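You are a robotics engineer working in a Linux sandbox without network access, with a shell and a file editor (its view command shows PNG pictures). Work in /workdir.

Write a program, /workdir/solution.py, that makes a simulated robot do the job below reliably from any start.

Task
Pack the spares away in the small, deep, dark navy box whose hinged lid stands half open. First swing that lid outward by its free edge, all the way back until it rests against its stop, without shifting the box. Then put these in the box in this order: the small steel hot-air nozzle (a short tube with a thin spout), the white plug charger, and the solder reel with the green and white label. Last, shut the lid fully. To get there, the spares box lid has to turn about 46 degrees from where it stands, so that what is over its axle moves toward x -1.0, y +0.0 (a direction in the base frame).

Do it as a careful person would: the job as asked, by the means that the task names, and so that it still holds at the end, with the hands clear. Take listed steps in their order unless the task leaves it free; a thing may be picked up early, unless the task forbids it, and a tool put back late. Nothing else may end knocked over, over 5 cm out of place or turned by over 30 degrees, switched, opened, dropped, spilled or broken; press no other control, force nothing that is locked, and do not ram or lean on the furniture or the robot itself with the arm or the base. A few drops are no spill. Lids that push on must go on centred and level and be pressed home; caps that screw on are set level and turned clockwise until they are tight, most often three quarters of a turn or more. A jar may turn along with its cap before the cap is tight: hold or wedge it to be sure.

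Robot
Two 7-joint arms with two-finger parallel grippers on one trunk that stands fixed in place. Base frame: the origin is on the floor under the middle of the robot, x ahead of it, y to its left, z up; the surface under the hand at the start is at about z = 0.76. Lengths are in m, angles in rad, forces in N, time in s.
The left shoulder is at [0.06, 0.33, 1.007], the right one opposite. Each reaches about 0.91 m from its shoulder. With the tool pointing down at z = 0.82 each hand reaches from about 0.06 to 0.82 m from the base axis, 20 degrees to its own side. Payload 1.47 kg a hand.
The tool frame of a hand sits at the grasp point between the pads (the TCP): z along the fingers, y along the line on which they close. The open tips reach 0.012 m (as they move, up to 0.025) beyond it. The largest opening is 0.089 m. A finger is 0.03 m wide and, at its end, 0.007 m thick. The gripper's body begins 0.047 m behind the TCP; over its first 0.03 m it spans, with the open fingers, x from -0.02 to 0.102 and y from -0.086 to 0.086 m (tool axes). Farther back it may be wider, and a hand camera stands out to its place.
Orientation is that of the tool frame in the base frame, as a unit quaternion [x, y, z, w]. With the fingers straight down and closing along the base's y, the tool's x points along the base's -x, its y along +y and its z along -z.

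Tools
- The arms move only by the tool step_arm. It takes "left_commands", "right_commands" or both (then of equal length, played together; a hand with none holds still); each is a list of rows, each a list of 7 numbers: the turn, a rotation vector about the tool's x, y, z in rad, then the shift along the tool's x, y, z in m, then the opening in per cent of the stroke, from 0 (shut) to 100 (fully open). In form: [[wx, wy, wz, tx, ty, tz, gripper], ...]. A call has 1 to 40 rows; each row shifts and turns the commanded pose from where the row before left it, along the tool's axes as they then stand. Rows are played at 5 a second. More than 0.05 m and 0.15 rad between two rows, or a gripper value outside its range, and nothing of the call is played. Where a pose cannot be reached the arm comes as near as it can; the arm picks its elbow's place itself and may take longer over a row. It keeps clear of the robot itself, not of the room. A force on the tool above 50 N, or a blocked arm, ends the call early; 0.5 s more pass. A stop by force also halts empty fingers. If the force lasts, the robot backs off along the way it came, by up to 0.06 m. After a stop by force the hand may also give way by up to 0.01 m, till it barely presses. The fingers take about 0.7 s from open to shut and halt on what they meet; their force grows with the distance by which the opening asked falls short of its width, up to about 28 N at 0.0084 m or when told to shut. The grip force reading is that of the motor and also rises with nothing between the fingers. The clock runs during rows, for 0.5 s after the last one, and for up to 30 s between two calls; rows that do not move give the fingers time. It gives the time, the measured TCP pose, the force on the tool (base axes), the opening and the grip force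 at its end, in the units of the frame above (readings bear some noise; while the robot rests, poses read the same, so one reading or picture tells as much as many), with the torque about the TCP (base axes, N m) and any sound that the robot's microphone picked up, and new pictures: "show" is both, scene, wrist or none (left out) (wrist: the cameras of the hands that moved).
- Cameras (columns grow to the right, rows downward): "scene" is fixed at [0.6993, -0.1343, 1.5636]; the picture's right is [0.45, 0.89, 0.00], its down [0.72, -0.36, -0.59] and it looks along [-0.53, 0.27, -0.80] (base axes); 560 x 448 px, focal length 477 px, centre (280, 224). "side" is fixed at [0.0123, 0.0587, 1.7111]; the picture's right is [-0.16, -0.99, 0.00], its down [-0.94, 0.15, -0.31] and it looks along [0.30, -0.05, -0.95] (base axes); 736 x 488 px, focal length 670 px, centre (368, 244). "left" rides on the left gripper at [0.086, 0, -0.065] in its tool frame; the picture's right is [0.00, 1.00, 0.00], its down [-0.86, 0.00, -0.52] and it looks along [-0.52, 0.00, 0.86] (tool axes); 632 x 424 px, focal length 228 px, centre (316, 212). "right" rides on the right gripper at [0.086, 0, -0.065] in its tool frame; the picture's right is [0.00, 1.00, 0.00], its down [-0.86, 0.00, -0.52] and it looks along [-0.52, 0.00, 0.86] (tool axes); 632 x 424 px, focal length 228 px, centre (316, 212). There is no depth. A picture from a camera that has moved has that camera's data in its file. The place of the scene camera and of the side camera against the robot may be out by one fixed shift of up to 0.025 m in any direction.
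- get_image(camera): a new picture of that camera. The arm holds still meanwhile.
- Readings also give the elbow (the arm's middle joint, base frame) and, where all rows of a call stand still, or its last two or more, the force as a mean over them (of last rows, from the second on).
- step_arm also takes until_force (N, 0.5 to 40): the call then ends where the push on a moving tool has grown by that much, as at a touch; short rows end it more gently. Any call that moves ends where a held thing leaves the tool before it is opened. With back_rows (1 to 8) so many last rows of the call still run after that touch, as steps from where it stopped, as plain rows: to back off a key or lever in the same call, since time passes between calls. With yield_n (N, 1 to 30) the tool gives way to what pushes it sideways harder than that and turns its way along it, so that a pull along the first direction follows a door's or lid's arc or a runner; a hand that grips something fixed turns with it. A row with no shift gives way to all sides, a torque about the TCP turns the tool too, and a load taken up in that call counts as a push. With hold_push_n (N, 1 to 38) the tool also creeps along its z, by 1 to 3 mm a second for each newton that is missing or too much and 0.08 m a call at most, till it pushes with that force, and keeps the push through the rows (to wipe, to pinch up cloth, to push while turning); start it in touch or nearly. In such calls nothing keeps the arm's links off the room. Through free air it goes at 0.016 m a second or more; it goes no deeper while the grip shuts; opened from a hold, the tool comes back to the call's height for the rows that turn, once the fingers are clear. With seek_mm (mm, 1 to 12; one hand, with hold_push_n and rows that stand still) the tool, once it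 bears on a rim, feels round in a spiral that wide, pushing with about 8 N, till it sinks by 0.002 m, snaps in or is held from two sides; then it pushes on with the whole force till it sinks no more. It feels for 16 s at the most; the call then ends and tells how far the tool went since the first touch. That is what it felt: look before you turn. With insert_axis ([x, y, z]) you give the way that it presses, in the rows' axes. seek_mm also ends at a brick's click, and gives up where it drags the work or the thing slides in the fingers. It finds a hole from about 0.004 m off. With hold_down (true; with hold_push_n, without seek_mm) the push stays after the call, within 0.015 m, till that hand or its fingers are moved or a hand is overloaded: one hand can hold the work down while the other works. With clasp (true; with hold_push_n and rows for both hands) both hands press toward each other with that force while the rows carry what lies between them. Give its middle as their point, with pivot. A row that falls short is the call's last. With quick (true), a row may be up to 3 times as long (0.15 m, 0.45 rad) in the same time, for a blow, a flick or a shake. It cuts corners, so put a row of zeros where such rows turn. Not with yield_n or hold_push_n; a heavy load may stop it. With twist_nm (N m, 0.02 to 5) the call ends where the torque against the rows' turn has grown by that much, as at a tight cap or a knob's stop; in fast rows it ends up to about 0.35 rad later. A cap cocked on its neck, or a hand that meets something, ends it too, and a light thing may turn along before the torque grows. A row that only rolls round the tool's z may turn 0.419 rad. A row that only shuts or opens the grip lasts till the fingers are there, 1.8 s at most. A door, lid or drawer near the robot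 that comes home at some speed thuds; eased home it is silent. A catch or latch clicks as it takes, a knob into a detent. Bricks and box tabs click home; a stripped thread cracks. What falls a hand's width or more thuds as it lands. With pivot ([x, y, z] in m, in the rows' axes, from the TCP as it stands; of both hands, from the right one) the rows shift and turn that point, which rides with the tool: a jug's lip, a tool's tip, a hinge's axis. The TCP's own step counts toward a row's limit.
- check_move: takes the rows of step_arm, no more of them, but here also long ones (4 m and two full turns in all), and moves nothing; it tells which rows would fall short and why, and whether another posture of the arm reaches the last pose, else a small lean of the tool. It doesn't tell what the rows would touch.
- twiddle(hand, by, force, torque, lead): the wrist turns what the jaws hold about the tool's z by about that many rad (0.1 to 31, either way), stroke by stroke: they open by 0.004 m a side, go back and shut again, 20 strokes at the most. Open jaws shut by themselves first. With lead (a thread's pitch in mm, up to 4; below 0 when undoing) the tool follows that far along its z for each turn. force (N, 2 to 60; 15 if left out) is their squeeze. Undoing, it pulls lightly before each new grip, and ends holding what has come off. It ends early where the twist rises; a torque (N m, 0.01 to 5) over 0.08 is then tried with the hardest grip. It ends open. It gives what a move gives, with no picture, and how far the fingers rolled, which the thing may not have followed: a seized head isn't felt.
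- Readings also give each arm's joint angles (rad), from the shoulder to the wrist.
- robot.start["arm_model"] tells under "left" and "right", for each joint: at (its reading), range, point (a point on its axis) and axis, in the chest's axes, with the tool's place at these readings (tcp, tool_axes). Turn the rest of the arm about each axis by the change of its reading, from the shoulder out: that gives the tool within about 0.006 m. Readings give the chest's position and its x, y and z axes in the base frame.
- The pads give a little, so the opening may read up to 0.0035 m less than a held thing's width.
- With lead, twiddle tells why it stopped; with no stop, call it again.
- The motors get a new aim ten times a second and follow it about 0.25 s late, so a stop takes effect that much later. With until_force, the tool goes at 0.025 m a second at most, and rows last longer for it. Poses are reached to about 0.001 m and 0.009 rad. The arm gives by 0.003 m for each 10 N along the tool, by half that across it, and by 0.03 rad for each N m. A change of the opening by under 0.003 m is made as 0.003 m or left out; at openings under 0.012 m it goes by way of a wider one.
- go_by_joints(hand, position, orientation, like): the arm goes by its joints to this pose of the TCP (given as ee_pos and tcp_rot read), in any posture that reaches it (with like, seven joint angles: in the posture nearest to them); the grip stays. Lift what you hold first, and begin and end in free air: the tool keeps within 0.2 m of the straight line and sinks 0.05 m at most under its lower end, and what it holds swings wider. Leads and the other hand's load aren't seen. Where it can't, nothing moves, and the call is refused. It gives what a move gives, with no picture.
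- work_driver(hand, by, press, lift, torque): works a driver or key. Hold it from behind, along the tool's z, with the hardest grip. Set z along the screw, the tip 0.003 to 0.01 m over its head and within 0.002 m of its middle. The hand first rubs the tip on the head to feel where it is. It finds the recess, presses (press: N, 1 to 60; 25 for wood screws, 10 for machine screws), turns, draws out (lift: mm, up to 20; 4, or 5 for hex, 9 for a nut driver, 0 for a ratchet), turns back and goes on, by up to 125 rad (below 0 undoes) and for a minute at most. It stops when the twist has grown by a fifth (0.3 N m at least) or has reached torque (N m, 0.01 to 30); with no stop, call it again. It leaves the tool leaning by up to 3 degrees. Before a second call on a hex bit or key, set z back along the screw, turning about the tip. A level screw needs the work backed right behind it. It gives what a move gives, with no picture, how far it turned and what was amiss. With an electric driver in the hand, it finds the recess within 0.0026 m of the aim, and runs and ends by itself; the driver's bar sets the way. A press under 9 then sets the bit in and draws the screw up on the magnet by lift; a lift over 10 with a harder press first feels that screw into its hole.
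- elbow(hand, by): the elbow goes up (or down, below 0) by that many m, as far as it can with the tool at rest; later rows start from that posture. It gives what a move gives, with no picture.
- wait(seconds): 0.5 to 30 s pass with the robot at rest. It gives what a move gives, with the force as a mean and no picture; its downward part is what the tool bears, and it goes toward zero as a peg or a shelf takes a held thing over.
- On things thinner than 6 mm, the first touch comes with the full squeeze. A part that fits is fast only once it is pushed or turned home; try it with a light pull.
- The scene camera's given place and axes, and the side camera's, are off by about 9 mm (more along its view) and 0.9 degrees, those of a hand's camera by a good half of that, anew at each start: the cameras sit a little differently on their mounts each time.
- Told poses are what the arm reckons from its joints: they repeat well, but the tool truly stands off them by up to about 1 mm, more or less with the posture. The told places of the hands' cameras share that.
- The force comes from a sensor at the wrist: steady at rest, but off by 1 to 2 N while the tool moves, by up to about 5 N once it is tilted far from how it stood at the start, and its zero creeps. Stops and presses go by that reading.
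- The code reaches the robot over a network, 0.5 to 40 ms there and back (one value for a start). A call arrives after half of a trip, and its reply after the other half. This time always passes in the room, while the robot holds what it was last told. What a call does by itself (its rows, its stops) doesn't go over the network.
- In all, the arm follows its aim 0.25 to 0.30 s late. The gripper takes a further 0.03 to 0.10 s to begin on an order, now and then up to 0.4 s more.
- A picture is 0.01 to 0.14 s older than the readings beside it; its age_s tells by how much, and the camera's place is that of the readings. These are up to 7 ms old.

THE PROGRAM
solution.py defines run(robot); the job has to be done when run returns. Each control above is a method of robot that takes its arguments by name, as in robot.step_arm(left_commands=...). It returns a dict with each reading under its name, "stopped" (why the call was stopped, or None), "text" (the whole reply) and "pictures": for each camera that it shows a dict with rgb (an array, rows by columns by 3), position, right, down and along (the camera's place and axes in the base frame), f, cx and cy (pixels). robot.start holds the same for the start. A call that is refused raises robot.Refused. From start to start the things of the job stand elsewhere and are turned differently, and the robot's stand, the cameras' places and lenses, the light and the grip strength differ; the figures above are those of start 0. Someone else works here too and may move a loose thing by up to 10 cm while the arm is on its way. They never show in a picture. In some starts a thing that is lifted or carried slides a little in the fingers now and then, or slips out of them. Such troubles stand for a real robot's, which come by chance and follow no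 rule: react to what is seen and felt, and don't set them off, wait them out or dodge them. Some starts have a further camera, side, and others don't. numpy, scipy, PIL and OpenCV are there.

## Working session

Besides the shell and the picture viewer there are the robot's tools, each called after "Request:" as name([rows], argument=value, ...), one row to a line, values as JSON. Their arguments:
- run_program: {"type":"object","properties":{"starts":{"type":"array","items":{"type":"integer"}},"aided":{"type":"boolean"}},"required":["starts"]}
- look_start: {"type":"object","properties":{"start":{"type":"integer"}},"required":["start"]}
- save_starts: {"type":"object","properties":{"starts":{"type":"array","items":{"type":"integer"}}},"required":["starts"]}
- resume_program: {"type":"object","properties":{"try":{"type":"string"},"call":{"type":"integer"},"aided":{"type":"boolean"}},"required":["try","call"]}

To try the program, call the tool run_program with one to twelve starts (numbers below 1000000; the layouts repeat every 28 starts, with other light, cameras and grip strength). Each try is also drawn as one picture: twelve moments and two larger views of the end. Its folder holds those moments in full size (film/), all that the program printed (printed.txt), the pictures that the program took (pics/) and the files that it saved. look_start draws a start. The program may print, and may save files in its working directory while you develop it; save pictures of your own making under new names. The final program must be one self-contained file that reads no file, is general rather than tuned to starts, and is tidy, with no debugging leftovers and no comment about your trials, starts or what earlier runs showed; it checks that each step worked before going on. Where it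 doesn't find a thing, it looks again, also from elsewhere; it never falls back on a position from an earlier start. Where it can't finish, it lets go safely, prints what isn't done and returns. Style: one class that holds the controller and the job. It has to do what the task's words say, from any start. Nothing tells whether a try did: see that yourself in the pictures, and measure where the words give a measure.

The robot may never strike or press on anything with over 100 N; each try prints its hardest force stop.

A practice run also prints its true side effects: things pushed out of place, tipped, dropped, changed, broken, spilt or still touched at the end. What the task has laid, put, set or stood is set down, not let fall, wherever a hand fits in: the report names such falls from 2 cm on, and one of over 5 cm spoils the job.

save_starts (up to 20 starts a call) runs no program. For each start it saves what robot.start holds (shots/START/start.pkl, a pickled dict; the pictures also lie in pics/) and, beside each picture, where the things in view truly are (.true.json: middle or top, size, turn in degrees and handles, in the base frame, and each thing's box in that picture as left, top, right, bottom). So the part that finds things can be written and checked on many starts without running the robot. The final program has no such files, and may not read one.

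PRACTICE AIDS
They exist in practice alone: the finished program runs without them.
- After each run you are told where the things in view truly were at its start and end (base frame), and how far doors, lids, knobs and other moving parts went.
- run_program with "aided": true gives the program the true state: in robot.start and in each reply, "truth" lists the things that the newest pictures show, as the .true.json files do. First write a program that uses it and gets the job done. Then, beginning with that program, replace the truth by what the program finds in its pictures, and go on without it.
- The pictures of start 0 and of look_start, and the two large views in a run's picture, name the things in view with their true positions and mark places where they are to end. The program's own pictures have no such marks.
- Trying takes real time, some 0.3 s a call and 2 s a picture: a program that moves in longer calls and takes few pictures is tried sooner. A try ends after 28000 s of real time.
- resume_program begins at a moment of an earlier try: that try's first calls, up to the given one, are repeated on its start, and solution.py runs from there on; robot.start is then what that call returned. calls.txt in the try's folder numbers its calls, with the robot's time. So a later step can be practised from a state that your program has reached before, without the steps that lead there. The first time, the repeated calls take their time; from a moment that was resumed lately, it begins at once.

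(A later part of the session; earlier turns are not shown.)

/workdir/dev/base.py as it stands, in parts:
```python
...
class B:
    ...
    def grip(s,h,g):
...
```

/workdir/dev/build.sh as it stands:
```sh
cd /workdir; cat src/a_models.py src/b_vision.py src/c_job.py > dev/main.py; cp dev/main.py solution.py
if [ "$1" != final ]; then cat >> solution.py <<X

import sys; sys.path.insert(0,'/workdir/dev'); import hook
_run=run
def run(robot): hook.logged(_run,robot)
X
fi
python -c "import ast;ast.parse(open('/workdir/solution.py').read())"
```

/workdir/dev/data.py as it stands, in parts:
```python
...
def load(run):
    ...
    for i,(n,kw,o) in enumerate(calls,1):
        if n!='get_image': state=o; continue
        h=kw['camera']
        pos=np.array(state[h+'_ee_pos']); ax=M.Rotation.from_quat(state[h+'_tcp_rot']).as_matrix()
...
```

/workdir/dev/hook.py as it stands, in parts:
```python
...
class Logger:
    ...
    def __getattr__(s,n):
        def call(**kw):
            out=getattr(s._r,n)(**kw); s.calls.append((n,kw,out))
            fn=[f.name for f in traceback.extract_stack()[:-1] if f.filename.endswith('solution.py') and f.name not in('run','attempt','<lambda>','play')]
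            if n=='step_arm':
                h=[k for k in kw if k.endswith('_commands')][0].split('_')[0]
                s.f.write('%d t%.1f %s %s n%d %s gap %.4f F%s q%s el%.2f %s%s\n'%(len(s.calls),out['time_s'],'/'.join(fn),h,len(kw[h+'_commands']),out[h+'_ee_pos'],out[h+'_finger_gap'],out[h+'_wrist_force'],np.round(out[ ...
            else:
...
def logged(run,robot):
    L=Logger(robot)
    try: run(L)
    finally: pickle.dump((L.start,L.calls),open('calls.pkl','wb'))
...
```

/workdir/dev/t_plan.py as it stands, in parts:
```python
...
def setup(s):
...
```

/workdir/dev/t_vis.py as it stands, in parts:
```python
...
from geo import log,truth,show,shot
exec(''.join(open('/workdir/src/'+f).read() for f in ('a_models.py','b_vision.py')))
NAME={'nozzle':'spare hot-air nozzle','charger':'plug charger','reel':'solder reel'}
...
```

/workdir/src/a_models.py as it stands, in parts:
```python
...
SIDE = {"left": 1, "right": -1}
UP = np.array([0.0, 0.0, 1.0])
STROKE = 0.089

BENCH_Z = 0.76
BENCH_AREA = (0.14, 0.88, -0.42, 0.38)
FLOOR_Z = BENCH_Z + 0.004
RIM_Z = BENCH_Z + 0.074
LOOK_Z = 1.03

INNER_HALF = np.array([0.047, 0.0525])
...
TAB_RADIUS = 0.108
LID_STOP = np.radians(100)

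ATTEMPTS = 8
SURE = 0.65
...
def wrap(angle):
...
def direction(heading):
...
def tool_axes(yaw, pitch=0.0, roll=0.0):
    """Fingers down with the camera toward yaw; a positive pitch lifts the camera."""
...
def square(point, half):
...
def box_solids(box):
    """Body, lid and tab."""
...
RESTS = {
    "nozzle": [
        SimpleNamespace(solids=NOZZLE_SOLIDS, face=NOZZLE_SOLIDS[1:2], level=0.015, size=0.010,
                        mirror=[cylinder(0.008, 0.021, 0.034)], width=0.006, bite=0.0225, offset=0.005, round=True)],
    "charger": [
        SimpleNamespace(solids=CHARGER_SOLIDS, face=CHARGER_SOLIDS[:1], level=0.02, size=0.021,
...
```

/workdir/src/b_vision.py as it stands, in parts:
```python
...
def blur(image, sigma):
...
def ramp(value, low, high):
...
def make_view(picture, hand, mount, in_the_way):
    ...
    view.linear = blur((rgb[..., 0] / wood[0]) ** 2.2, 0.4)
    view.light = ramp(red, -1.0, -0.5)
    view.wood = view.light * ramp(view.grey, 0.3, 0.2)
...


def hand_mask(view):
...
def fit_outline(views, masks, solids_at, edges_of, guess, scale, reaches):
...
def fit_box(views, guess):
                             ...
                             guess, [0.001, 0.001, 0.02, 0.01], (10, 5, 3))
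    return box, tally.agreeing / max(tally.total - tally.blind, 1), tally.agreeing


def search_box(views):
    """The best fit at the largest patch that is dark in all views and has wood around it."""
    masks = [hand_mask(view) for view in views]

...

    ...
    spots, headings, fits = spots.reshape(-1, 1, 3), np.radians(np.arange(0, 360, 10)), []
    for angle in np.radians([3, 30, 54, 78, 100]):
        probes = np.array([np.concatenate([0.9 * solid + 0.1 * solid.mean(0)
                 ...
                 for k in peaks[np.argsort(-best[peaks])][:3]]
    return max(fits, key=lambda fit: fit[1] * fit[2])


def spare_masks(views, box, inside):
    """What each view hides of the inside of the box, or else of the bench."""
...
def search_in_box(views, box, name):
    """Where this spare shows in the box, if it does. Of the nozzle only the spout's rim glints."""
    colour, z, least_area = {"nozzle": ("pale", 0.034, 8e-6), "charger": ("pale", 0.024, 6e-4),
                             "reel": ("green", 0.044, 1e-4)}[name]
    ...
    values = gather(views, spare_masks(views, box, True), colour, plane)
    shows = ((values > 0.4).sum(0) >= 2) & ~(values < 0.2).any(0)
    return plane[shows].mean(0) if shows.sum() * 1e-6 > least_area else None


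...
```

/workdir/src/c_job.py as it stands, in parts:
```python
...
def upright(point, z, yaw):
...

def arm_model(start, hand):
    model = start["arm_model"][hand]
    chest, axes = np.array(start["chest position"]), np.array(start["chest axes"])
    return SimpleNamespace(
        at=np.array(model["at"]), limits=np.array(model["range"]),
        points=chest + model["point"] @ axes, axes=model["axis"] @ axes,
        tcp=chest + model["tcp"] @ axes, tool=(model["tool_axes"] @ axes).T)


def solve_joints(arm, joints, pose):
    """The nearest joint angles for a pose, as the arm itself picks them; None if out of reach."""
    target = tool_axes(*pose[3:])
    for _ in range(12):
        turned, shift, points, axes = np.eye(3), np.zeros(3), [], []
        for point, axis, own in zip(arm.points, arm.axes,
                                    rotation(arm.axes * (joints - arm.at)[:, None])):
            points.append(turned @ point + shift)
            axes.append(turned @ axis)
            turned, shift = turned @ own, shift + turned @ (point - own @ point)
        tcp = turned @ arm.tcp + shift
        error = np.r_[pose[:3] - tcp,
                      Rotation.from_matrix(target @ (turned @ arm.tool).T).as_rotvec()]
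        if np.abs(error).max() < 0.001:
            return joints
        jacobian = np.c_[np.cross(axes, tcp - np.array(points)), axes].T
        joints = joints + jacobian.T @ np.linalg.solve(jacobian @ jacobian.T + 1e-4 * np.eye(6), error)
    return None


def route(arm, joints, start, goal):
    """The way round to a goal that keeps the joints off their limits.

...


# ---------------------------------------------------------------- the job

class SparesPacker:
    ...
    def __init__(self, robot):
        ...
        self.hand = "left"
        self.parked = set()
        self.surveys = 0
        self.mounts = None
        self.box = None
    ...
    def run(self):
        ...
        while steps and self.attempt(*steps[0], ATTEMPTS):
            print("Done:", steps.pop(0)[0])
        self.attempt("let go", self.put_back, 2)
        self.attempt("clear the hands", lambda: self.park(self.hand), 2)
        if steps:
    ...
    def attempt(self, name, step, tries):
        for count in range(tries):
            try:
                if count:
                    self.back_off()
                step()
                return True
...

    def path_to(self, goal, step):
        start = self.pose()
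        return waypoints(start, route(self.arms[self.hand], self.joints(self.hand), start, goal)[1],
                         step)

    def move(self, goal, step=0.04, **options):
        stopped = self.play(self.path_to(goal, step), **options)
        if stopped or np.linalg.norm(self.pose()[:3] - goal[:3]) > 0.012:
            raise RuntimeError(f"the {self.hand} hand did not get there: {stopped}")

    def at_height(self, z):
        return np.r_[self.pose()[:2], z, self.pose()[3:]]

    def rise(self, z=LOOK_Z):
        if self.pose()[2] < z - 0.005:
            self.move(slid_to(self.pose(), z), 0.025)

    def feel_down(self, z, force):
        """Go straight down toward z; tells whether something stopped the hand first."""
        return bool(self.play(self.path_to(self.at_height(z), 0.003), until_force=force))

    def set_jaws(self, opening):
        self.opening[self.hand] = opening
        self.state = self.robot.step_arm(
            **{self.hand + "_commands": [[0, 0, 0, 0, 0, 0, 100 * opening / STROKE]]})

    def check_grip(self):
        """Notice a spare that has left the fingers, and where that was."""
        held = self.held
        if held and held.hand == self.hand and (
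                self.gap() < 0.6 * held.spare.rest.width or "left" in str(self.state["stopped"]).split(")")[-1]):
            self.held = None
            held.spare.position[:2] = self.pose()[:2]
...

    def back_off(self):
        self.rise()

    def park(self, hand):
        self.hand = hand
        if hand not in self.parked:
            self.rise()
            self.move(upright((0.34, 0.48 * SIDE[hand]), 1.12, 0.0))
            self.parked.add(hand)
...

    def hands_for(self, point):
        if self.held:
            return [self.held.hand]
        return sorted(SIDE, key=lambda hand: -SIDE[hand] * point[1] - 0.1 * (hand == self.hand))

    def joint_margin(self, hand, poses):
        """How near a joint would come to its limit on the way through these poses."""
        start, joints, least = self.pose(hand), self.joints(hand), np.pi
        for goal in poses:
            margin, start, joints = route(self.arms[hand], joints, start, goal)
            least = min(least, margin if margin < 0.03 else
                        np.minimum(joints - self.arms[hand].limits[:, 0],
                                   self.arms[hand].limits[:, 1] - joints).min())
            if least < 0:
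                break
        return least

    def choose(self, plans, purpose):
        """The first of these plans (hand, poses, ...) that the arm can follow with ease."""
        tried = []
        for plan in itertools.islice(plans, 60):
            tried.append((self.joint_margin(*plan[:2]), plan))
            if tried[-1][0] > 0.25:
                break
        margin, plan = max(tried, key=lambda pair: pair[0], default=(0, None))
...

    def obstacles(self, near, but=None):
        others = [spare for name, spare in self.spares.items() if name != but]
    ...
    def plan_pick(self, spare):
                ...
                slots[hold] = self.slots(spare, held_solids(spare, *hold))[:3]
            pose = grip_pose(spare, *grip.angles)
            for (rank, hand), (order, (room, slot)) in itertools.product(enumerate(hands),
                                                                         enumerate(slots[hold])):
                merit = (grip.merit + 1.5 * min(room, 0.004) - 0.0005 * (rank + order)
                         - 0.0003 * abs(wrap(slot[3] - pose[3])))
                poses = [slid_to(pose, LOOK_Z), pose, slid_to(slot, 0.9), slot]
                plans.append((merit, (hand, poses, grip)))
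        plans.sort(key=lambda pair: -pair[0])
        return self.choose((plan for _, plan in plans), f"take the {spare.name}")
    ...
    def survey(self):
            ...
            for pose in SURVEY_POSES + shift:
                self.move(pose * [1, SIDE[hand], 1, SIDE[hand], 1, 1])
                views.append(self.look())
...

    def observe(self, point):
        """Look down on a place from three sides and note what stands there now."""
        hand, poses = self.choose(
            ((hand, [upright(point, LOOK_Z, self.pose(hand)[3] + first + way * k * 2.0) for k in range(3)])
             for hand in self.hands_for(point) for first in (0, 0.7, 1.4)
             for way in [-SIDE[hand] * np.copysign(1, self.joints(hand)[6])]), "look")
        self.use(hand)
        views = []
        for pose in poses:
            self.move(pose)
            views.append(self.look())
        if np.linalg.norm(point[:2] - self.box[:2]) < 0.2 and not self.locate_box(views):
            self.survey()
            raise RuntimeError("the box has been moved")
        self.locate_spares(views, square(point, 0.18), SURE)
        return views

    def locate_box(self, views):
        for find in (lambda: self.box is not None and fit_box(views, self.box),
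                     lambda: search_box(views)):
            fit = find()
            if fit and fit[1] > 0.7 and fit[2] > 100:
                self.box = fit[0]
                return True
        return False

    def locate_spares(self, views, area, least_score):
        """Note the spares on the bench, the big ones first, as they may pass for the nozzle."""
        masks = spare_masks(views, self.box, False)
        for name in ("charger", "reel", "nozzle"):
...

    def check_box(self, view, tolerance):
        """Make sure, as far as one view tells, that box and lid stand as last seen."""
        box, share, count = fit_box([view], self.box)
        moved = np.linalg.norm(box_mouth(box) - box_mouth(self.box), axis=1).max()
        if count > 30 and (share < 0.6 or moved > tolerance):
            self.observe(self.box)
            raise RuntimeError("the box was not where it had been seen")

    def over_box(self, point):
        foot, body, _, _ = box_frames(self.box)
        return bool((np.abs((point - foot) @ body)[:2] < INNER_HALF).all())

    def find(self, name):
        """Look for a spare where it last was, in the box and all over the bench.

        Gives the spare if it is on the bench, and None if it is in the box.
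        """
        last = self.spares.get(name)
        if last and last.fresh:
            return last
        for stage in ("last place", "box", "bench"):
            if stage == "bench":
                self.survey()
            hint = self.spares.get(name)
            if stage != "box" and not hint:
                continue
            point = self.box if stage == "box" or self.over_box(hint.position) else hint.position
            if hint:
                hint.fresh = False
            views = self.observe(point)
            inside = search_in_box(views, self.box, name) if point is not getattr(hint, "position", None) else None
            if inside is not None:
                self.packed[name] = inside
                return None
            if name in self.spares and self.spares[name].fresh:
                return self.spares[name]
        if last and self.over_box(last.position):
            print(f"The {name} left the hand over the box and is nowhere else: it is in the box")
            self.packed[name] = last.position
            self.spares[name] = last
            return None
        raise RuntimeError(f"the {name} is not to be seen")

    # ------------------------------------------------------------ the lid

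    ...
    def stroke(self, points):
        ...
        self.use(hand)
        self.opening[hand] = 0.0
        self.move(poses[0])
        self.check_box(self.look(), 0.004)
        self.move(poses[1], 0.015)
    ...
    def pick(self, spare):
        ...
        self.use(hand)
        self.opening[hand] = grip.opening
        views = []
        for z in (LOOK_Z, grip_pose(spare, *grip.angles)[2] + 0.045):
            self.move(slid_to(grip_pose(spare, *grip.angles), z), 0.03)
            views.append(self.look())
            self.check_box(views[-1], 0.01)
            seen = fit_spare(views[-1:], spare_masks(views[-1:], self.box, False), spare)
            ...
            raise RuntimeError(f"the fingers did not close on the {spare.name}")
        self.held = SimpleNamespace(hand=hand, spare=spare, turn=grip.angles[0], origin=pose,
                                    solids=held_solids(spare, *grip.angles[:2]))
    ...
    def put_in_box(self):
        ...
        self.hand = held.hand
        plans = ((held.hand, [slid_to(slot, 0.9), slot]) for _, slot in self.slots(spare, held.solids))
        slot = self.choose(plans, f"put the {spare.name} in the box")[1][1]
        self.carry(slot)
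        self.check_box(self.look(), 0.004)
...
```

```bash
cd /workdir; cat > /tmp/ed.py <<'X'
import re
def sub(path,old,new):
    s=open(path).read(); assert s.count(old)==1,(path,old[:60],s.count(old)); open(path,'w').write(s.replace(old,new))
def between(path,a,b,new):
    s=open(path).read(); i=s.index(a); j=s.index(b,i+1); open(path,'w').write(s[:i]+new+s[j:])
A,B,C=('/workdir/src/'+n for n in ('a_models.py','b_vision.py','c_job.py'))
X
cp /tmp/ed.py dev/ed.py
cat > /tmp/e.py <<'X'
import sys; sys.path.insert(0,'/workdir/dev')
from ed import *
sub(A,'''LOOK_Z = 1.03
''','''CLEAR_Z = 0.96
LOOK_Z = 1.03
''')
sub(B,'''    view.light = ramp''','''    view.glint = ramp((blur(rgb[..., 0], 0.8) - blur(rgb[..., 0], 3)) / wood[0], 0, 0.2)
    view.light = ramp''')
sub(B,'''    return box, tally.agreeing / max(tally.total - tally.blind, 1), tally.agreeing


def search_box(views):
    """The best fit at the largest patch that is dark in all views and has wood around it."""
''','''    possible = -0.1 < box[3] < LID_STOP + 0.1
    return box, possible * tally.agreeing / max(tally.total - tally.blind, 1), tally.agreeing


def best_box(fits):
    return max(fits, key=lambda fit: fit[1] * fit[2])


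def box_has_moved(views, box, tolerance):
    """Whether the views show enough of the box's place, and the box not in it."""
    place, tally = fit_outline(views, [hand_mask(view) for view in views],
                               lambda place: box_solids([*place, *box[2:]]), box_edges,
                               box[:2], [0.001, 0.001], (10, 5, 3))
    telling = tally.total - tally.blind
    return telling > 40 and (tally.agreeing < telling / 3
                             or np.linalg.norm(place - box[:2]) > tolerance)


def search_box(views):
    """The best fit at the largest patch that is dark in all views and has wood around it."""
''')
sub(B,'for angle in np.radians([3, 30, 54, 78, 100]):','for angle in LID_GUESSES:')
sub(B,'    return max(fits, key=lambda fit: fit[1] * fit[2])\n\n\ndef spare_masks','    return best_box(fits)\n\n\ndef spare_masks')
sub(A,'LID_STOP = np.radians(100)\n','LID_STOP = np.radians(100)\nLID_GUESSES = np.radians([3, 30, 54, 78, 100])\n')
sub(B,'''{"nozzle": ("pale", 0.034, 8e-6)''','''{"nozzle": ("glint", 0.034, 4e-6)''')
sub(B,'''    shows = ((values > 0.4).sum(0) >= 2) & ~(values < 0.2).any(0)
''','''    shows = (values > 0.4).sum(0) >= 2
''')

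between(C,'def arm_model','def solve_joints','''def arm_model(start, hand):
    model = start["arm_model"][hand]
    chest, axes = np.array(start["chest position"]), np.array(start["chest axes"])
    limits = np.array(model["range"])
    limits[3, 0] = STRAIGHT_ELBOW
    return SimpleNamespace(
        side=SIDE[hand], at=np.array(model["at"]), limits=limits,
        points=chest + model["point"] @ axes, axes=model["axis"] @ axes,
        tcp=chest + model["tcp"] @ axes, tool=(model["tool_axes"] @ axes).T)


def bearing(arm, point):
    return np.arctan2(*(point[:2] - arm.points[0, :2])[::-1])


def within_reach(arm, pose):
    """A pose above all things, drawn toward the shoulder if the arm would have to stretch."""
    outward = direction(bearing(arm, pose))
    wrist = pose[:3] - 0.247 * tool_axes(*pose[3:])[:, 2] - 0.076 * outward - arm.points[0]
    excess = wrist @ outward - np.sqrt(EASY_REACH ** 2 - wrist[2] ** 2)
    return np.r_[pose[:3] - max(excess, 0) * (pose[2] > CLEAR_Z) * outward, pose[3:]]


def joint_margin(arm, joints):
    return -np.pi if joints is None else np.min([joints - arm.limits[:, 0], arm.limits[:, 1] - joints])


''')
between(C,'def route','# ---------------------------------------------------------------- the job','''def elbow_up(arm, pose):
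    """Joint angles for a pose with the elbow above the line from shoulder to wrist."""
    heading = bearing(arm, pose)
    guess = [-arm.side * heading, 0.1, 0, 1.6, 0, 1.44, arm.side * wrap(pose[3] - heading)]
    return solve_joints(arm, np.array(guess), pose)


def route(arm, joints, start, goal):
    """The way round to a goal that keeps the joints off their limits.

    Gives the joints' least margin, the goal with its yaw unwound, and the joints there.
    """
    short, ways = wrap(goal[3] - start[3]), []
    for turn in (short, short - np.copysign(2 * np.pi, short)):
        end, now, margin = np.r_[goal[:3], start[3] + turn, goal[4:]], joints, np.pi
        for pose in waypoints(start, end, 0.05, 0.3):
            now = solve_joints(arm, now, within_reach(arm, pose))
            margin = min(margin, joint_margin(arm, now))
            if margin < 0:
                break
        ways.append((margin, end, now))
        if margin > 0.03:
            break
    return max(ways, key=lambda way: way[0])


def ease(arm, poses, joints=None):
    """The joints' least margin through these poses, starting from these joints or elbow up."""
    joints = elbow_up(arm, within_reach(arm, poses[0])) if joints is None else joints
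    start, least = poses[0], joint_margin(arm, joints)
    for goal in poses[1:]:
        if least > 0:
            margin, start, joints = route(arm, joints, start, goal)
            least = min(least, margin)
    return least


''')
sub(A,'STROKE = 0.089\n','STROKE = 0.089\nSTRAIGHT_ELBOW = 0.4\nEASY_REACH = 0.637\n')
sub(C,'''        self.parked = set()
''','''        self.parked = set()
        self.dead_ends = []
''')
between(C,'    def path_to','    def at_height','''    def path_to(self, goal, step):
        arm, start = self.arms[self.hand], self.pose()
        end = route(arm, self.joints(self.hand), start, goal)[1]
        return [within_reach(arm, pose) for pose in waypoints(start, end, step)]

    def check_arrival(self, goal):
        miss = np.linalg.norm((self.pose() - within_reach(self.arms[self.hand], goal))[:3])
        if self.state["stopped"] or miss > 0.008:
            self.dead_ends.append((self.hand, goal))
            raise RuntimeError(f"the {self.hand} hand did not get there "
                               f"({self.state['stopped'] or 'out of reach'})")

    def move(self, goal, step=0.04, **options):
        self.play(self.path_to(goal, step), **options)
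        self.check_arrival(goal)

    def fly(self, goal):
        """Go up and through free air to a pose, arriving with the elbow up."""
        self.rise()
        arm = self.arms[self.hand]
        pose = within_reach(arm, goal)
        self.parked.discard(self.hand)
        try:
            self.state = self.robot.go_by_joints(
                hand=self.hand, position=pose[:3].tolist(), like=elbow_up(arm, pose).tolist(),
                orientation=Rotation.from_matrix(tool_axes(*pose[3:])).as_quat().tolist())
        except self.robot.Refused:
            self.play(self.path_to(goal, 0.04))
        self.check_grip()
        self.check_arrival(goal)

''')
sub(C,'''    def back_off(self):
        self.rise()

''','')
sub(C,'''                if count:
                    self.back_off()
                step()''','''                step()''')
sub(C,'for count in range(tries):','for _ in range(tries):')
sub(C,'''            self.rise()
            self.move(upright((0.34, 0.48 * SIDE[hand]), 1.12, 0.0))''','''            self.fly(upright((0.34, 0.48 * SIDE[hand]), 1.12, 0.0))''')
sub(C,'''        self.hand = hand
        self.rise()

    # ---''','''        self.hand = hand

    # ---''')
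between(C,'    def hands_for','    def obstacles','''    def hands_for(self, point):
        if self.held:
            return [self.held.hand]
        return sorted(SIDE, key=lambda hand: -SIDE[hand] * point[1] - 0.1 * (hand == self.hand))

    def is_dead_end(self, hand, poses):
        return any(hand == other and np.linalg.norm((pose - end)[:2]) < 0.015
                   and np.abs(wrap(pose - end)[3:]).max() < 0.1
                   for other, end in self.dead_ends for pose in poses)

    def choose(self, plans, purpose, joints=None):
        """The first of these plans (hand, poses, ...) that the arm can follow with ease."""
        tried = []
        for plan in itertools.islice(plans, 150):
            margin = ease(self.arms[plan[0]], plan[1], joints)
            tried.append((min(margin, 0.06) if self.is_dead_end(*plan[:2]) else margin, plan))
            if tried[-1][0] > 0.2:
                break
        margin, plan = max(tried, key=lambda pair: pair[0], default=(0, None))
        if margin < 0.05:
            raise RuntimeError(f"no hand has room to {purpose}")
        return plan

''')
sub(C,'''                self.move(pose * [1, SIDE[hand], 1, SIDE[hand], 1, 1])''','''                self.fly(pose * [1, SIDE[hand], 1, SIDE[hand], 1, 1])''')
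between(C,'    def observe','    def locate_spares','''    def observe(self, point):
        """Look down on a place from three sides and note what stands there now."""
        hand, poses = self.choose(
            ((hand, [upright(point, LOOK_Z, bearing(self.arms[hand], point) + turn + aside)
                     for turn in (-2.0, 0.0, 2.0)])
             for aside in (0, 0.5, -0.5) for hand in self.hands_for(point)), "look")
        self.use(hand)
        views = []
        for pose in poses:
            self.fly(pose)
            views.append(self.look())
        if point is self.box or box_has_moved(views, self.box, 0.004):
            if not self.locate_box(views):
                self.survey()
        self.locate_spares(views, square(point, 0.18), SURE)
        return views

    def locate_box(self, views):
        """Fit the box where it last stood, or else wherever the views show it."""
        fits = [fit_box(views, [*self.box[:3], angle]) for angle in LID_GUESSES
                if self.box is not None]
        if not fits or best_box(fits)[1] < 0.75:
            fits.append(search_box(views))
        box, share, count = best_box(fits)
        if share > 0.6 and count > 100:
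            self.box = box
        return self.box is box

''')
between(C,'    def check_box','    def over_box','''    def check_box(self, view, tolerance):
        """Make sure that the box stands as last seen; a doubt found groundless is not repeated."""
        if "box" not in self.settled and box_has_moved([view], self.box, tolerance):
            before = self.box
            self.observe(self.box)
            if np.abs(self.box - before)[:2].max() < 0.002:
                self.settled.add("box")
            raise RuntimeError("the box seemed to have moved")

''')
sub(C,'''        self.dead_ends = []
''','''        self.dead_ends = []
        self.settled = set()
        self.handled = set()
''')
sub(C,'''            print("Done:", steps.pop(0)[0])
''','''            print("Done:", steps.pop(0)[0])
            self.settled.clear()
''')
between(C,'    def find(','    # ------------------------------------------------------------ the lid','''    def find(self, name):
        """Look for a spare where it last was, in the box and all over the bench.

        Gives the spare if it is on the bench, and None if it is in the box.
        """
        def found():
            return name in self.spares and self.spares[name].fresh

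        last = self.spares.get(name)
        left_over_box = name in self.handled and self.over_box(last.position)
        if last and not found() and not left_over_box:
            self.observe(last.position)
        if name in self.handled and not found():
            inside = search_in_box(self.observe(self.box), self.box, name)
            if inside is not None:
                self.packed[name] = inside
                return None
        if not found():
            self.survey()
        if not found() and self.spares.get(name) is not last:
            self.observe(self.spares[name].position)
        if found():
            return self.spares[name]
        if not left_over_box:
            raise RuntimeError(f"the {name} is not to be seen")
        print(f"The {name} left the hand over the box and is nowhere on the bench")
        self.spares[name], self.packed[name] = last, last.position
        return None

''')
sub(C,'''        self.opening[hand] = 0.0
        self.move(poses[0])
''','''        self.fly(poses[0])
        self.set_jaws(0.0)
''')
sub(C,'''        self.opening[hand] = grip.opening
        views = []
        for z in (LOOK_Z, grip_pose(spare, *grip.angles)[2] + 0.045):
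            self.move(slid_to(grip_pose(spare, *grip.angles), z), 0.03)
            views.append(self.look())
''','''        pose = grip_pose(spare, *grip.angles)
        self.fly(slid_to(pose, LOOK_Z))
        self.opening[hand] = grip.opening
        views = []
        for z in (CLEAR_Z, pose[2] + 0.045):
            self.move(slid_to(pose, z), 0.03)
            views.append(self.look())
''')
sub(C,'''        self.held = SimpleNamespace(hand=hand''','''        self.handled.add(spare.name)
        self.held = SimpleNamespace(hand=hand''')
sub(C,'''        plans = ((held.hand, [slid_to(slot, 0.9), slot]) for _, slot in self.slots(spare, held.solids))
        slot = self.choose(plans, f"put the {spare.name} in the box")[1][1]
''','''        plans = ((held.hand, [self.pose(), self.at_height(CLEAR_Z), slid_to(slot, CLEAR_Z), slot])
                 for _, slot in self.slots(spare, held.solids))
        slot = self.choose(plans, f"put the {spare.name} in the box", self.joints(held.hand))[1][-1]
''')
sub(C,'poses = [slid_to(pose, LOOK_Z), pose, slid_to(slot, 0.9), slot]','poses = [slid_to(pose, LOOK_Z), pose, slid_to(pose, CLEAR_Z), slid_to(slot, CLEAR_Z), slot]')
sub(C,'''        if self.pose()[2] < z - 0.005:
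            self.move(slid_to(self.pose(), z), 0.025)
''','''        if self.pose()[2] < z - 0.005:
            self.move(slid_to(self.pose(), z), 0.025)
''')
X
python /tmp/e.py && python - <<'X'
s=open('/workdir/dev/hook.py').read()
s=s.replace("if n=='step_arm':\n                h=[k for k in kw if k.endswith('_commands')][0].split('_')[0]","if n!='get_image':\n                h=kw.get('hand') or [k for k in kw if k.endswith('_commands')][0].split('_')[0]")
s=s.replace("len(kw[h+'_commands'])","len(kw.get(h+'_commands',[]))")
s=s.replace("if 'heard' in l]","if 'heard' in l or 'out of reach' in l]")
s=s.replace("out=getattr(s._r,n)(**kw); s.calls","""try: out=getattr(s._r,n)(**kw)
            except s.Refused as e: s.f.write('REFUSED %s %s\\n'%(n,str(e)[:300])); raise
            s.calls""")
s=s.replace("""    L=Logger(robot)
""","""    L=Logger(robot); said=set()
    def say(*a):
        t=' '.join(map(str,a)); L.f.write('# '+t+'\\n')
        if t not in said and not t.startswith('Done'): print(t[:160])
        said.add(t)
    run.__globals__['print']=say
""")
open('/workdir/dev/hook.py','w').write(s)
X
sh dev/build.sh; cat dev/t_plan.py
```

```text
from main import *
from geo import shot,truth
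import time
NAME={'nozzle':'spare hot-air nozzle','charger':'plug charger','reel':'solder reel'}
def setup(s):
    T=truth(s); P=SparesPacker(SimpleNamespace(start=shot(s))); b=T['navy spares box']
    P.box=np.array([*b['centre'][:2],np.radians(b['yaw']-90),LID_STOP])
    for n in RESTS:
        t=T[NAME[n]]; h=np.radians(t['yaw']); c=np.array([*t['centre'][:2],.76])-(n=='charger')*.009*direction(h)
        P.spares[n]=SimpleNamespace(name=n,rest=RESTS[n][0],position=c,heading=h)
    return P
if __name__=='__main__':
  for s in range(28):
    P=setup(s); o='%d'%s; t=time.time()
    for n in RESTS:
        sp=P.spares[n]
        try:
            hand,poses,g=P.plan_pick(sp); sl=poses[-1]; H=held_solids(sp,*g.angles[:2]); room=[r for r,p in P.slots(sp,H) if abs(p[3]-sl[3])<1e-6]
            o+=' | %s %s r%.0f p%.0f r%.0f o%.0f > y%.0f %.1f'%(n[:3],hand[0],1e3*g.room,*np.degrees(g.angles[1:]),(g.opening-sp.rest.width)*1e3,np.degrees(sl[3]-P.box[2]),room[0]*1e3)
            m=sl[:3]+tool_axes(sl[3])@H[0].mean(0); sp.position=np.r_[m[:2],FLOOR_Z]; sp.heading=sl[3]-g.angles[0]; P.packed[n]=sp.position
        except RuntimeError as e: o+=' | %s FAIL'%(n); P.packed[n]=np.r_[P.box[:2],0]
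    print(o,'%.0fs'%(time.time()-t))
```

```bash
cd /workdir/dev; cat > /tmp/a.py <<'X'
import sys; sys.path.insert(0,'/workdir/dev')
from t_plan import *
for s in range(28):
    P=setup(s); o='%d'%s; t=time.time(); low=9
    # lid reach
    for hand in SIDE:
      for yaw in (P.box[2],P.box[2]+np.pi):
        pts=[P.lid_point(a,TAB_RADIUS)+0.015*direction(P.box[2])+0.013*UP for a in np.radians([54,77,100])]
        e=ease(P.arms[hand],[upright(pts[0],LOOK_Z,yaw)]+[np.r_[p,yaw,0,0] for p in pts]); low=e if low==9 else max(low,e)
    o+=' lid %.2f'%low; bad=low<0.25
    for n in RESTS:
        sp=P.spares[n]
        try:
            hand,poses,g=P.plan_pick(sp); sl=poses[-1]; H=held_solids(sp,*g.angles[:2]); room=[r for r,p in P.slots(sp,H) if abs(p[3]-sl[3])<1e-6]
            e=ease(P.arms[hand],poses); bad|=e<0.2 or room[0]<0.0028 or g.room<0.006
            o+=' | %s %s e%.2f r%.0f p%.0f r%.0f > %.1f'%(n[:3],hand[0],e,1e3*g.room,*np.degrees(g.angles[1:]),room[0]*1e3)
            m=sl[:3]+tool_axes(sl[3])@H[0].mean(0); sp.position=np.r_[m[:2],FLOOR_Z]; sp.heading=sl[3]-g.angles[0]; P.packed[n]=sp.position
        except RuntimeError as e: o+=' | %s FAIL'%(n); P.packed[n]=np.r_[P.box[:2],0]; bad=True
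    if bad or s==13: print(o,'%.0fs'%(time.time()-t))
X
time python /tmp/a.py
```

```text
13 lid 0.39 | noz l e0.64 r1000 p0 r0 > 3.7 | cha l e0.54 r20 p0 r0 > 4.1 | ree r e0.40 r1000 p0 r0 > 7.6 1s
16 lid 0.83 | noz l e0.80 r70 p0 r0 > 3.7 | cha r e0.98 r44 p0 r0 > 2.8 | ree l e0.36 r1000 p0 r0 > 3.2 1s
real	0m52.716s
user	0m52.736s
sys	0m0.140s
```

Request:
run_program(starts=[0,1,13,18], aided=true)

```text
start 0: the program ran to its end; ended at 212 s after 117 calls; force stops 0; side effects: none; picture: runs/011_start0/film.png
truly, at the start (base frame, m): spares box lid middle [0.316, 0.06, 0.877], turned to 53.8 degrees (shut 0.0, open 100.0); spare hot-air nozzle middle [0.286, 0.167, 0.777], turned -42.0 degrees; navy spares box middle [0.339, 0.061, 0.797], turned 93.0 degrees; plug charger middle [0.214, 0.018, 0.772], turned 109.0 degrees; solder reel middle [0.404, -0.162, 0.772], turned 137.0 degrees; soldering station plug middle [0.54, -0.242, 0.91], turned 0.0 degrees; opened phone housing middle [0.54, 0.18, 0.753], turned 170.0 degrees; orange keypad flex middle [0.536, 0.159, 0.753], turned 162.0 degrees; soldering station cord middle [0.521, -0.279, 0.795]
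truly, at the end (base frame, m): spares box lid middle [0.341, 0.06, 0.838], turned to -0.0 degrees (shut 0.0, open 100.0); spare hot-air nozzle middle [0.355, 0.097, 0.781], turned -55.0 degrees; navy spares box middle [0.34, 0.06, 0.797], turned 92.0 degrees; plug charger middle [0.334, 0.05, 0.776], turned -138.0 degrees; solder reel middle [0.34, 0.058, 0.8], turned 138.0 degrees; soldering station middle [0.516, -0.405, 0.802], turned 90.0 degrees; soldering station plug middle [0.54, -0.242, 0.91], turned 0.0 degrees; brass wool tip cleaner middle [0.5, -0.505, 0.778], turned 90.0 degrees; soldering station cord middle [0.521, -0.279, 0.795]; plywood offcut middle [0.591, -0.548, 0.763], turned 100.0 degrees; soldering iron cord middle [0.567, -0.629, 0.769]
truly, parts that move: spares box lid turns from 0 (shut) to 100 (open) degrees: 53.8 at the start, -0 to 100 on the way, -0 at the end; tool case lid turns from 0 (shut) to 105 (open) degrees: -0 at the start, -0 to -0 on the way, -0 at the end; iron power switch turns from -12 (shut) to 12 (open) degrees: -12 at the start, -12 to -12 on the way, -12 at the end; side cutters arm turns from 0 (shut) to 26 (open) degrees: -0 at the start, -0 to -0 on the way, -0 at the end; iron temperature knob turns from 0 (shut) to 270 (open) degrees: 0 at the start, 0 to 0 on the way, 0 at the end

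start 1: the program ran to its end; ended at 255 s after 142 calls; force stops 0; side effects: none; picture: runs/011_start1/film.png
truly, at the start (base frame, m): spares box lid middle [0.371, 0.04, 0.877], turned to 53.8 degrees (shut 0.0, open 100.0); spare hot-air nozzle middle [0.431, 0.119, 0.777], turned 12.0 degrees; navy spares box middle [0.376, 0.018, 0.797], turned 12.0 degrees; plug charger middle [0.358, 0.126, 0.772], turned -141.0 degrees; solder reel middle [0.342, -0.085, 0.772], turned -112.0 degrees; soldering station plug middle [0.64, -0.242, 0.91], turned 0.0 degrees; orange keypad flex middle [0.636, 0.158, 0.753], turned 162.0 degrees; opened phone housing middle [0.64, 0.18, 0.753], turned 170.0 degrees; soldering station cord middle [0.621, -0.279, 0.795]
truly, at the end (base frame, m): spares box lid middle [0.378, 0.018, 0.838], turned to -0.0 degrees (shut 0.0, open 100.0); spare hot-air nozzle middle [0.349, -0.013, 0.781], turned 103.0 degrees; navy spares box middle [0.378, 0.019, 0.797], turned 11.0 degrees; plug charger middle [0.384, 0.027, 0.776], turned 71.0 degrees; solder reel middle [0.38, 0.017, 0.8], turned -119.0 degrees
truly, parts that move: spares box lid turns from 0 (shut) to 100 (open) degrees: 53.8 at the start, -0 to 100 on the way, -0 at the end; tool case lid turns from 0 (shut) to 105 (open) degrees: -0 at the start, -0 to -0 on the way, -0 at the end; iron power switch turns from -12 (shut) to 12 (open) degrees: -12 at the start, -12 to -12 on the way, -12 at the end

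start 13: the program ran to its end; ended at 220 s after 119 calls; force stops 0; side effects: none; picture: runs/011_start13/film.png
truly, at the start (base frame, m): spares box lid middle [0.617, 0.042, 0.877], turned to 53.8 degrees (shut 0.0, open 100.0); spare hot-air nozzle middle [0.494, 0.21, 0.777], turned -105.0 degrees; navy spares box middle [0.634, 0.027, 0.797], turned 49.0 degrees; plug charger middle [0.701, 0.228, 0.772], turned 39.0 degrees; solder reel middle [0.701, -0.204, 0.772], turned 103.0 degrees
truly, at the end (base frame, m): spares box lid middle [0.635, 0.028, 0.838], turned to -0.0 degrees (shut 0.0, open 100.0); spare hot-air nozzle middle [0.673, 0.045, 0.781], turned -91.0 degrees; navy spares box middle [0.635, 0.029, 0.797], turned 49.0 degrees; plug charger middle [0.625, 0.028, 0.776], turned 179.0 degrees; solder reel middle [0.631, 0.028, 0.8], turned -58.0 degrees
truly, parts that move: spares box lid turns from 0 (shut) to 100 (open) degrees: 53.8 at the start, -0 to 100 on the way, -0 at the end; tool case lid turns from 0 (shut) to 105 (open) degrees: -0 at the start, -0 to -0 on the way, -0 at the end; iron power switch turns from -12 (shut) to 12 (open) degrees: -12 at the start, -12 to -12 on the way, -12 at the end; side cutters arm turns from 0 (shut) to 26 (open) degrees: -0 at the start, -0 to -0 on the way, -0 at the end; iron temperature knob turns from 0 (shut) to 270 (open) degrees: 0 at the start, 0 to 0 on the way, 0 at the end

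start 18: the program ran to its end; ended at 205 s after 113 calls; force stops 0; side effects: none; picture: runs/011_start18/film.png
truly, at the start (base frame, m): spares box lid middle [0.395, -0.015, 0.877], turned to 53.8 degrees (shut 0.0, open 100.0); spare hot-air nozzle middle [0.498, 0.006, 0.777], turned -155.0 degrees; navy spares box middle [0.38, 0.002, 0.797], turned -137.0 degrees; plug charger middle [0.268, 0.214, 0.772], turned -167.0 degrees; solder reel middle [0.484, -0.197, 0.772], turned -62.0 degrees; soldering station plug middle [0.59, -0.242, 0.91], turned 0.0 degrees; orange keypad flex middle [0.586, 0.159, 0.753], turned 162.0 degrees; opened phone housing middle [0.59, 0.18, 0.753], turned 170.0 degrees; soldering station cord middle [0.571, -0.279, 0.795]
truly, at the end (base frame, m): spares box lid middle [0.381, 0.004, 0.838], turned to -0.0 degrees (shut 0.0, open 100.0); spare hot-air nozzle middle [0.378, 0.042, 0.781], turned -140.0 degrees; navy spares box middle [0.381, 0.004, 0.797], turned -137.0 degrees; plug charger middle [0.38, -0.007, 0.776], turned -87.0 degrees; solder reel middle [0.38, -0.004, 0.8], turned -65.0 degrees; soldering station middle [0.566, -0.405, 0.802], turned 90.0 degrees; soldering station plug middle [0.59, -0.242, 0.91], turned 0.0 degrees; soldering station cord middle [0.571, -0.279, 0.795]
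truly, parts that move: spares box lid turns from 0 (shut) to 100 (open) degrees: 53.8 at the start, -0 to 99.9 on the way, -0 at the end; tool case lid turns from 0 (shut) to 105 (open) degrees: -0 at the start, -0 to -0 on the way, -0 at the end; side cutters arm turns from 0 (shut) to 26 (open) degrees: -0 at the start, -0 to -0 on the way, -0 at the end; iron power switch turns from -12 (shut) to 12 (open) degrees: -12 at the start, -12 to -12 on the way, -12 at the end
```

```bash
cd /workdir
cat > dev/rep.py <<'X'
import sys,glob,pickle,re,numpy as np
from scipy.spatial.transform import Rotation as R
NM={'spare hot-air nozzle':'nozzle','plug charger':'charger','solder reel':'reel','navy spares box':'box','spares box lid':'lid'}
def rep(d,verbose):
    start,calls=pickle.load(open(d+'/calls.pkl','rb')); lines=open(d+'/trace.txt').read().split('\n')
    K={}; out=[]; state=start; since=[]; order=iter(['nozzle','charger','reel']); cur=None; grip=None
    for l in lines:
        if l.startswith('# Done'):
            if 'open' in l or 'pack' in l: cur=next(order,None)
            continue
        if l.startswith(('#','REF')): out.append('['+l[2:100].replace('Setback ','')+']'); continue
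        if not l: continue
        i=int(l.split()[0]); n,kw,o=calls[i-1]; tag=l.split()[2]
        if n!='get_image':
            h=kw.get('hand') or [k for k in kw if k.endswith('_commands')][0].split('_')[0]
            state=o; since.append(tag)
            for t in o['text'].split('\n'):
                if 'heard' in t and 'shut_lid' not in tag or 'out of reach' in t: out.append('{%d %s}'%(i,t[:80]))
            if o['stopped'] and 'as much as was asked' not in o['stopped']: out.append('{%d %s %s}'%(i,tag,o['stopped'][:150]))
            if tag.endswith('set_down/set_jaws') and verbose: out.append('rel%.1f'%(1e3*(o[h+'_ee_pos'][2]-.764)))
            if 'shut_lid' in tag and 'until_force' in kw and verbose: out.append('F%d:%.1f%s'%(kw['until_force'],1e3*(o[h+'_ee_pos'][2]-.8643),'*'*('click' in o['text'])))
            continue
        for t in o.get('truth',[]):
            k=NM.get(t['name'])
            if not k or k=='lid': continue
            c=np.array(t['centre']); 
            if k in K:
                dd=1e3*np.linalg.norm(c-K[k]['centre']); ph='+'.join(sorted({s.split('/')[-2] for s in since if '/' in s and s.split('/')[-2] in('stroke','open_lid','shut_lid','set_down','pick')}))
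                if k=='box' and dd>(1.1 if verbose else 2.3): out.append('BOX%.0f@%d%s'%(dd,i,ph))
                if k!='box' and dd>3 and not any(('put_in' in s) for s in since): out.append('%s moved %.0f@%d'%(k,dd,i))
                if k!='box' and abs(t.get('tilt',0)-K[k].get('tilt',0))>4: out.append('%s tilt %s@%d'%(k,t.get('tilt'),i))
            if k==cur and 'put_in_box' in tag and verbose:
                ax=R.from_quat(state[h+'_tcp_rot']).as_matrix(); out.append('%s%s'%(k[0],np.round(1e3*(c-state[h+'_ee_pos'])@ax).astype(int).tolist()))
            K[k]=t
        since=[]
    print(d.split('/')[-1],' '.join(out).replace(', ',','))
v='-v' in sys.argv
for p in sys.argv[1:]:
    if p[0]!='-':
        for d in sorted(glob.glob('/workdir/runs/'+p+'*'),key=lambda d:int(d.split('start')[1])): rep(d,v)
X
python dev/rep.py -v 011; grep -c . runs/011_start0/trace.txt; sed -n 1,22p runs/011_start0/trace.txt | grep -v PIC | cut -c1-150
```

```text
011_start0 n[4,0,30] rel46.5 charger tilt 16@60 c[-13,1,22] rel38.3 charger tilt 0@68 r[-3,0,16] rel51.9 F10:1.2* F3:1.0
011_start1 nozzle tilt 20@38 n[7,0,30] BOX4@38pick rel49.8 nozzle tilt 0@45 BOX2@57open_lid+stroke nozzle moved 4@69 BOX4@69open_lid+stroke charger tilt 20@84 c[-11,0,24] rel39.7 charger tilt 0@91 r[-3,0,16] rel52.5 F10:4.8 F3:5.1 F20:1.2* F3:1.1
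011_start13 BOX1@22open_lid+stroke n[5,0,30] rel46.1 c[-12,-1,23] rel35.2 reel tilt 21@83 r[-3,0,19] rel62.7 reel tilt 0@90 F10:4.6 F3:4.7 F20:0.8* F3:0.8
011_start18 nozzle tilt 10@37 n[4,0,30] rel48.7 nozzle tilt 0@44 c[-11,0,24] rel35.3 reel tilt 10@81 r[-5,0,16] rel55.3 reel tilt 0@88 F10:2.9* F3:0.9
123
1 t3.0 survey/use/park/fly right n0 [0.3397, -0.4801, 1.1198] gap 0.0887 F[0.0, 0.5, 0.0] q[-0.5, -0.5, -0.0, 2.1, -0.0, 1.6, -0.5] el1.29 
2 t4.6 survey/fly left n0 [0.3098, 0.1402, 1.0996] gap 0.0887 F[-0.1, -0.2, -0.1] q[0.7, -0.5, -0.0, 2.2, -0.0, 1.5, -2.5] el1.28 
4 t7.3 survey/fly left n0 [0.4505, -0.0802, 1.0797] gap 0.0887 F[-0.1, 0.3, 0.2] q[0.7, 0.2, 0.0, 1.5, 0.1, 1.3, -0.8] el1.28 
6 t10.2 survey/fly left n0 [0.5499, 0.0801, 1.08] gap 0.0887 F[0.0, -0.2, 0.3] q[0.7, 0.1, -0.2, 1.7, -0.2, 1.2, 0.9] el1.29 
8 t12.7 survey/use/park/fly left n0 [0.3394, 0.48, 1.1197] gap 0.0887 F[0.0, -0.2, 0.0] q[-0.5, -0.5, -0.0, 2.1, -0.0, 1.6, -0.5] el1.29 
9 t15.8 survey/fly right n0 [0.3098, -0.1396, 1.0998] gap 0.0887 F[-0.1, 0.3, 0.2] q[0.6, -0.6, 0.0, 2.2, 0.0, 1.5, -2.5] el1.28 
11 t18.5 survey/fly right n0 [0.4502, 0.0799, 1.0798] gap 0.0887 F[-0.1, 0.3, 0.8] q[0.7, 0.2, 0.1, 1.5, 0.1, 1.3, -0.8] el1.28 
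13 t21.3 survey/fly right n0 [0.5504, -0.0809, 1.0802] gap 0.0887 F[0.1, 0.2, -0.3] q[0.7, 0.1, -0.1, 1.7, -0.2, 1.2, 0.9] el1.29 
# Done: find the box
15 t26.5 open_lid/stroke/use/park/fly right n0 [0.3397, -0.4805, 1.1199] gap 0.0887 F[0.4, 0.1, 0.2] q[-0.5, -0.5, -0.0, 2.1, -0.0, 1.6, -0.5] el1.29 
16 t28.7 open_lid/stroke/fly left n0 [0.3793, 0.0627, 1.0296] gap 0.0887 F[-0.2, 0.0, -0.1] q[0.7, -0.2, 0.0, 2.1, 0.0, 1.3, 0.7] el1.30 
17 t30.1 open_lid/stroke/set_jaws left n1 [0.3794, 0.0633, 1.0297] gap 0.0000 F[-0.2, 0.0, -0.1] q[0.7, -0.2, 0.0, 2.1, 0.0, 1.3, 0.7] el1.30 
19 t32.1 open_lid/stroke/move left n7 [0.3792, 0.0635, 0.9341] gap 0.0000 F[0.1, -0.3, 0.1] q[0.7, -0.1, 0.0, 2.3, 0.0, 1.0, 0.7] el1.30 
20 t37.5 open_lid/stroke left n24 [0.3002, 0.0601, 0.9542] gap 0.0000 F[0.0, 0.2, -0.1] q[0.7, -0.4, 0.1, 2.4, 0.1, 1.1, 0.8] el1.30 
21 t38.9 open_lid/observe/fly/rise/move left n4 [0.3005, 0.0603, 1.0304] gap 0.0000 F[0.0, 0.2, -0.2] q[0.7, -0.4, 0.1, 2.3, 0.0, 1.3, 0.8] el1.30 
```

```bash
cd /workdir; awk '$1>=27 && $1<=70' runs/011_start1/trace.txt | sed -e 's/ q\[[^]]*\]//' -e "s/('g charger'[^)]*)//; s/('der reel'[^)]*)//; s/(' charger'[^)]*)//" | grep -v "observe/fly\|park" | awk '!($2=="PIC" && p=="PIC"){print} {p=$2}' | cut -c1-200 | sed -n '1,14p;19,28p'
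```

```text
28 t51.4 pack/pick/fly left n0 [0.38, 0.1839, 1.0298] gap 0.0888 F[-0.1, -0.1, -0.5] el1.27 
29 t52.5 pack/pick/move left n3 [0.3952, 0.1642, 0.96] gap 0.0295 F[-0.3, 0.0, 0.0] el1.29 
30 PIC pack/pick/look [(' box lid', [0.363, 0.08, 0.884], 100.0, None), ('r nozzle', [0.431, 0.119, 0.777], 12.0, 0), ('ares box', [0.376, 0.019, 0.797], 12.0, 0), , ]
31 t54.1 pack/pick/move left n4 [0.4208, 0.1342, 0.8522] gap 0.0295 F[-0.1, -0.2, -0.3] el1.30 
32 PIC pack/pick/look [(' box lid', [0.363, 0.08, 0.884], 100.0, None), ('r nozzle', [0.431, 0.119, 0.777], 12.0, 0), ('ares box', [0.376, 0.019, 0.797], 12.0, 0), , ]
33 t55.2 pack/pick/move left n3 [0.4163, 0.1295, 0.848] gap 0.0295 F[-0.2, 0.1, -0.2] el1.30 
34 t57.6 pack/pick/move left n9 [0.4291, 0.1224, 0.8078] gap 0.0295 F[0.2, -0.3, -0.1] el1.30 
35 t58.7 pack/pick/set_jaws left n1 [0.429, 0.1224, 0.8077] gap 0.0060 F[0.0, 0.0, -0.6] el1.30 
36 t61.7 pack/put_in_box/carry/rise/move left n9 [0.37, 0.1614, 1.0004] gap 0.0060 F[0.0, -0.1, -0.4] el1.26 
37 t69.4 pack/put_in_box/carry/move left n36 [0.3576, -0.004, 0.9998] gap 0.0060 F[0.0, -0.2, -0.5] el1.30 
38 PIC pack/put_in_box/look [(' box lid', [0.368, 0.064, 0.885], 85.5, None), ('r nozzle', [0.354, -0.01, 0.97], 108.0, 20), ('ares box', [0.377, 0.015, 0.797], 10.0, 0), , ]
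39 t76.6 pack/put_in_box/set_down/move left n33 [0.357, -0.0042, 0.8352] gap 0.0060 F[0.4, -0.1, -0.4] el1.29 
40 t79.0 pack/put_in_box/set_down left n9 [0.357, -0.0037, 0.8138] gap 0.0060 F[0.1, 0.0, 0.4] el1.29 stopped in row 9 (left hand): the force on the tool changed by as much as was asked; the commanded
41 t79.9 pack/put_in_box/set_down/set_jaws left n1 [0.3562, -0.0035, 0.8138] gap 0.0120 F[-0.1, -0.4, -0.3] el1.29 
51 t96.5 pack/open_lid/stroke/set_jaws left n1 [0.3751, 0.0305, 1.0302] gap 0.0000 F[0.2, 0.0, -0.2] el1.31 
52 PIC pack/open_lid/stroke/look [(' box lid', [0.368, 0.064, 0.885], 85.5, None), ('r nozzle', [0.348, -0.016, 0.781], 102.0, 0), ('ares box', [0.377, 0.015, 0.797], 10.0, 0), , ]
53 t98.3 pack/open_lid/stroke/move left n6 [0.3742, 0.0303, 0.9547] gap 0.0000 F[0.4, -0.3, 0.3] el1.30 
54 t103.7 pack/open_lid/stroke left n24 [0.3706, 0.054, 0.9531] gap 0.0000 F[0.0, -0.3, 0.2] el1.30 
57 PIC pack/open_lid/observe/look [(' box lid', [0.365, 0.078, 0.884], 100.0, None), ('r nozzle', [0.348, -0.015, 0.781], 102.0, 0), ('ares box', [0.377, 0.017, 0.797], 11.0, 0), , ]
62 t117.9 pack/open_lid/stroke/fly left n0 [0.3705, 0.0571, 1.0298] gap 0.0000 F[-0.1, -0.2, -0.2] el1.30 
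63 t118.6 pack/open_lid/stroke/set_jaws left n1 [0.3705, 0.057, 1.0298] gap 0.0000 F[-0.1, -0.3, -0.2] el1.30 
64 PIC pack/open_lid/stroke/look [(' box lid', [0.365, 0.078, 0.884], 100.0, None), ('r nozzle', [0.348, -0.015, 0.781], 102.0, 0), ('ares box', [0.377, 0.017, 0.797], 11.0, 0), , ]
65 t120.3 pack/open_lid/stroke/move left n6 [0.3699, 0.0568, 0.9541] gap 0.0000 F[-0.1, -0.3, -0.3] el1.30 
66 t125.7 pack/open_lid/stroke left n24 [0.3699, 0.0575, 0.9539] gap 0.0000 F[0.4, -0.4, 0.0] el1.30 
```

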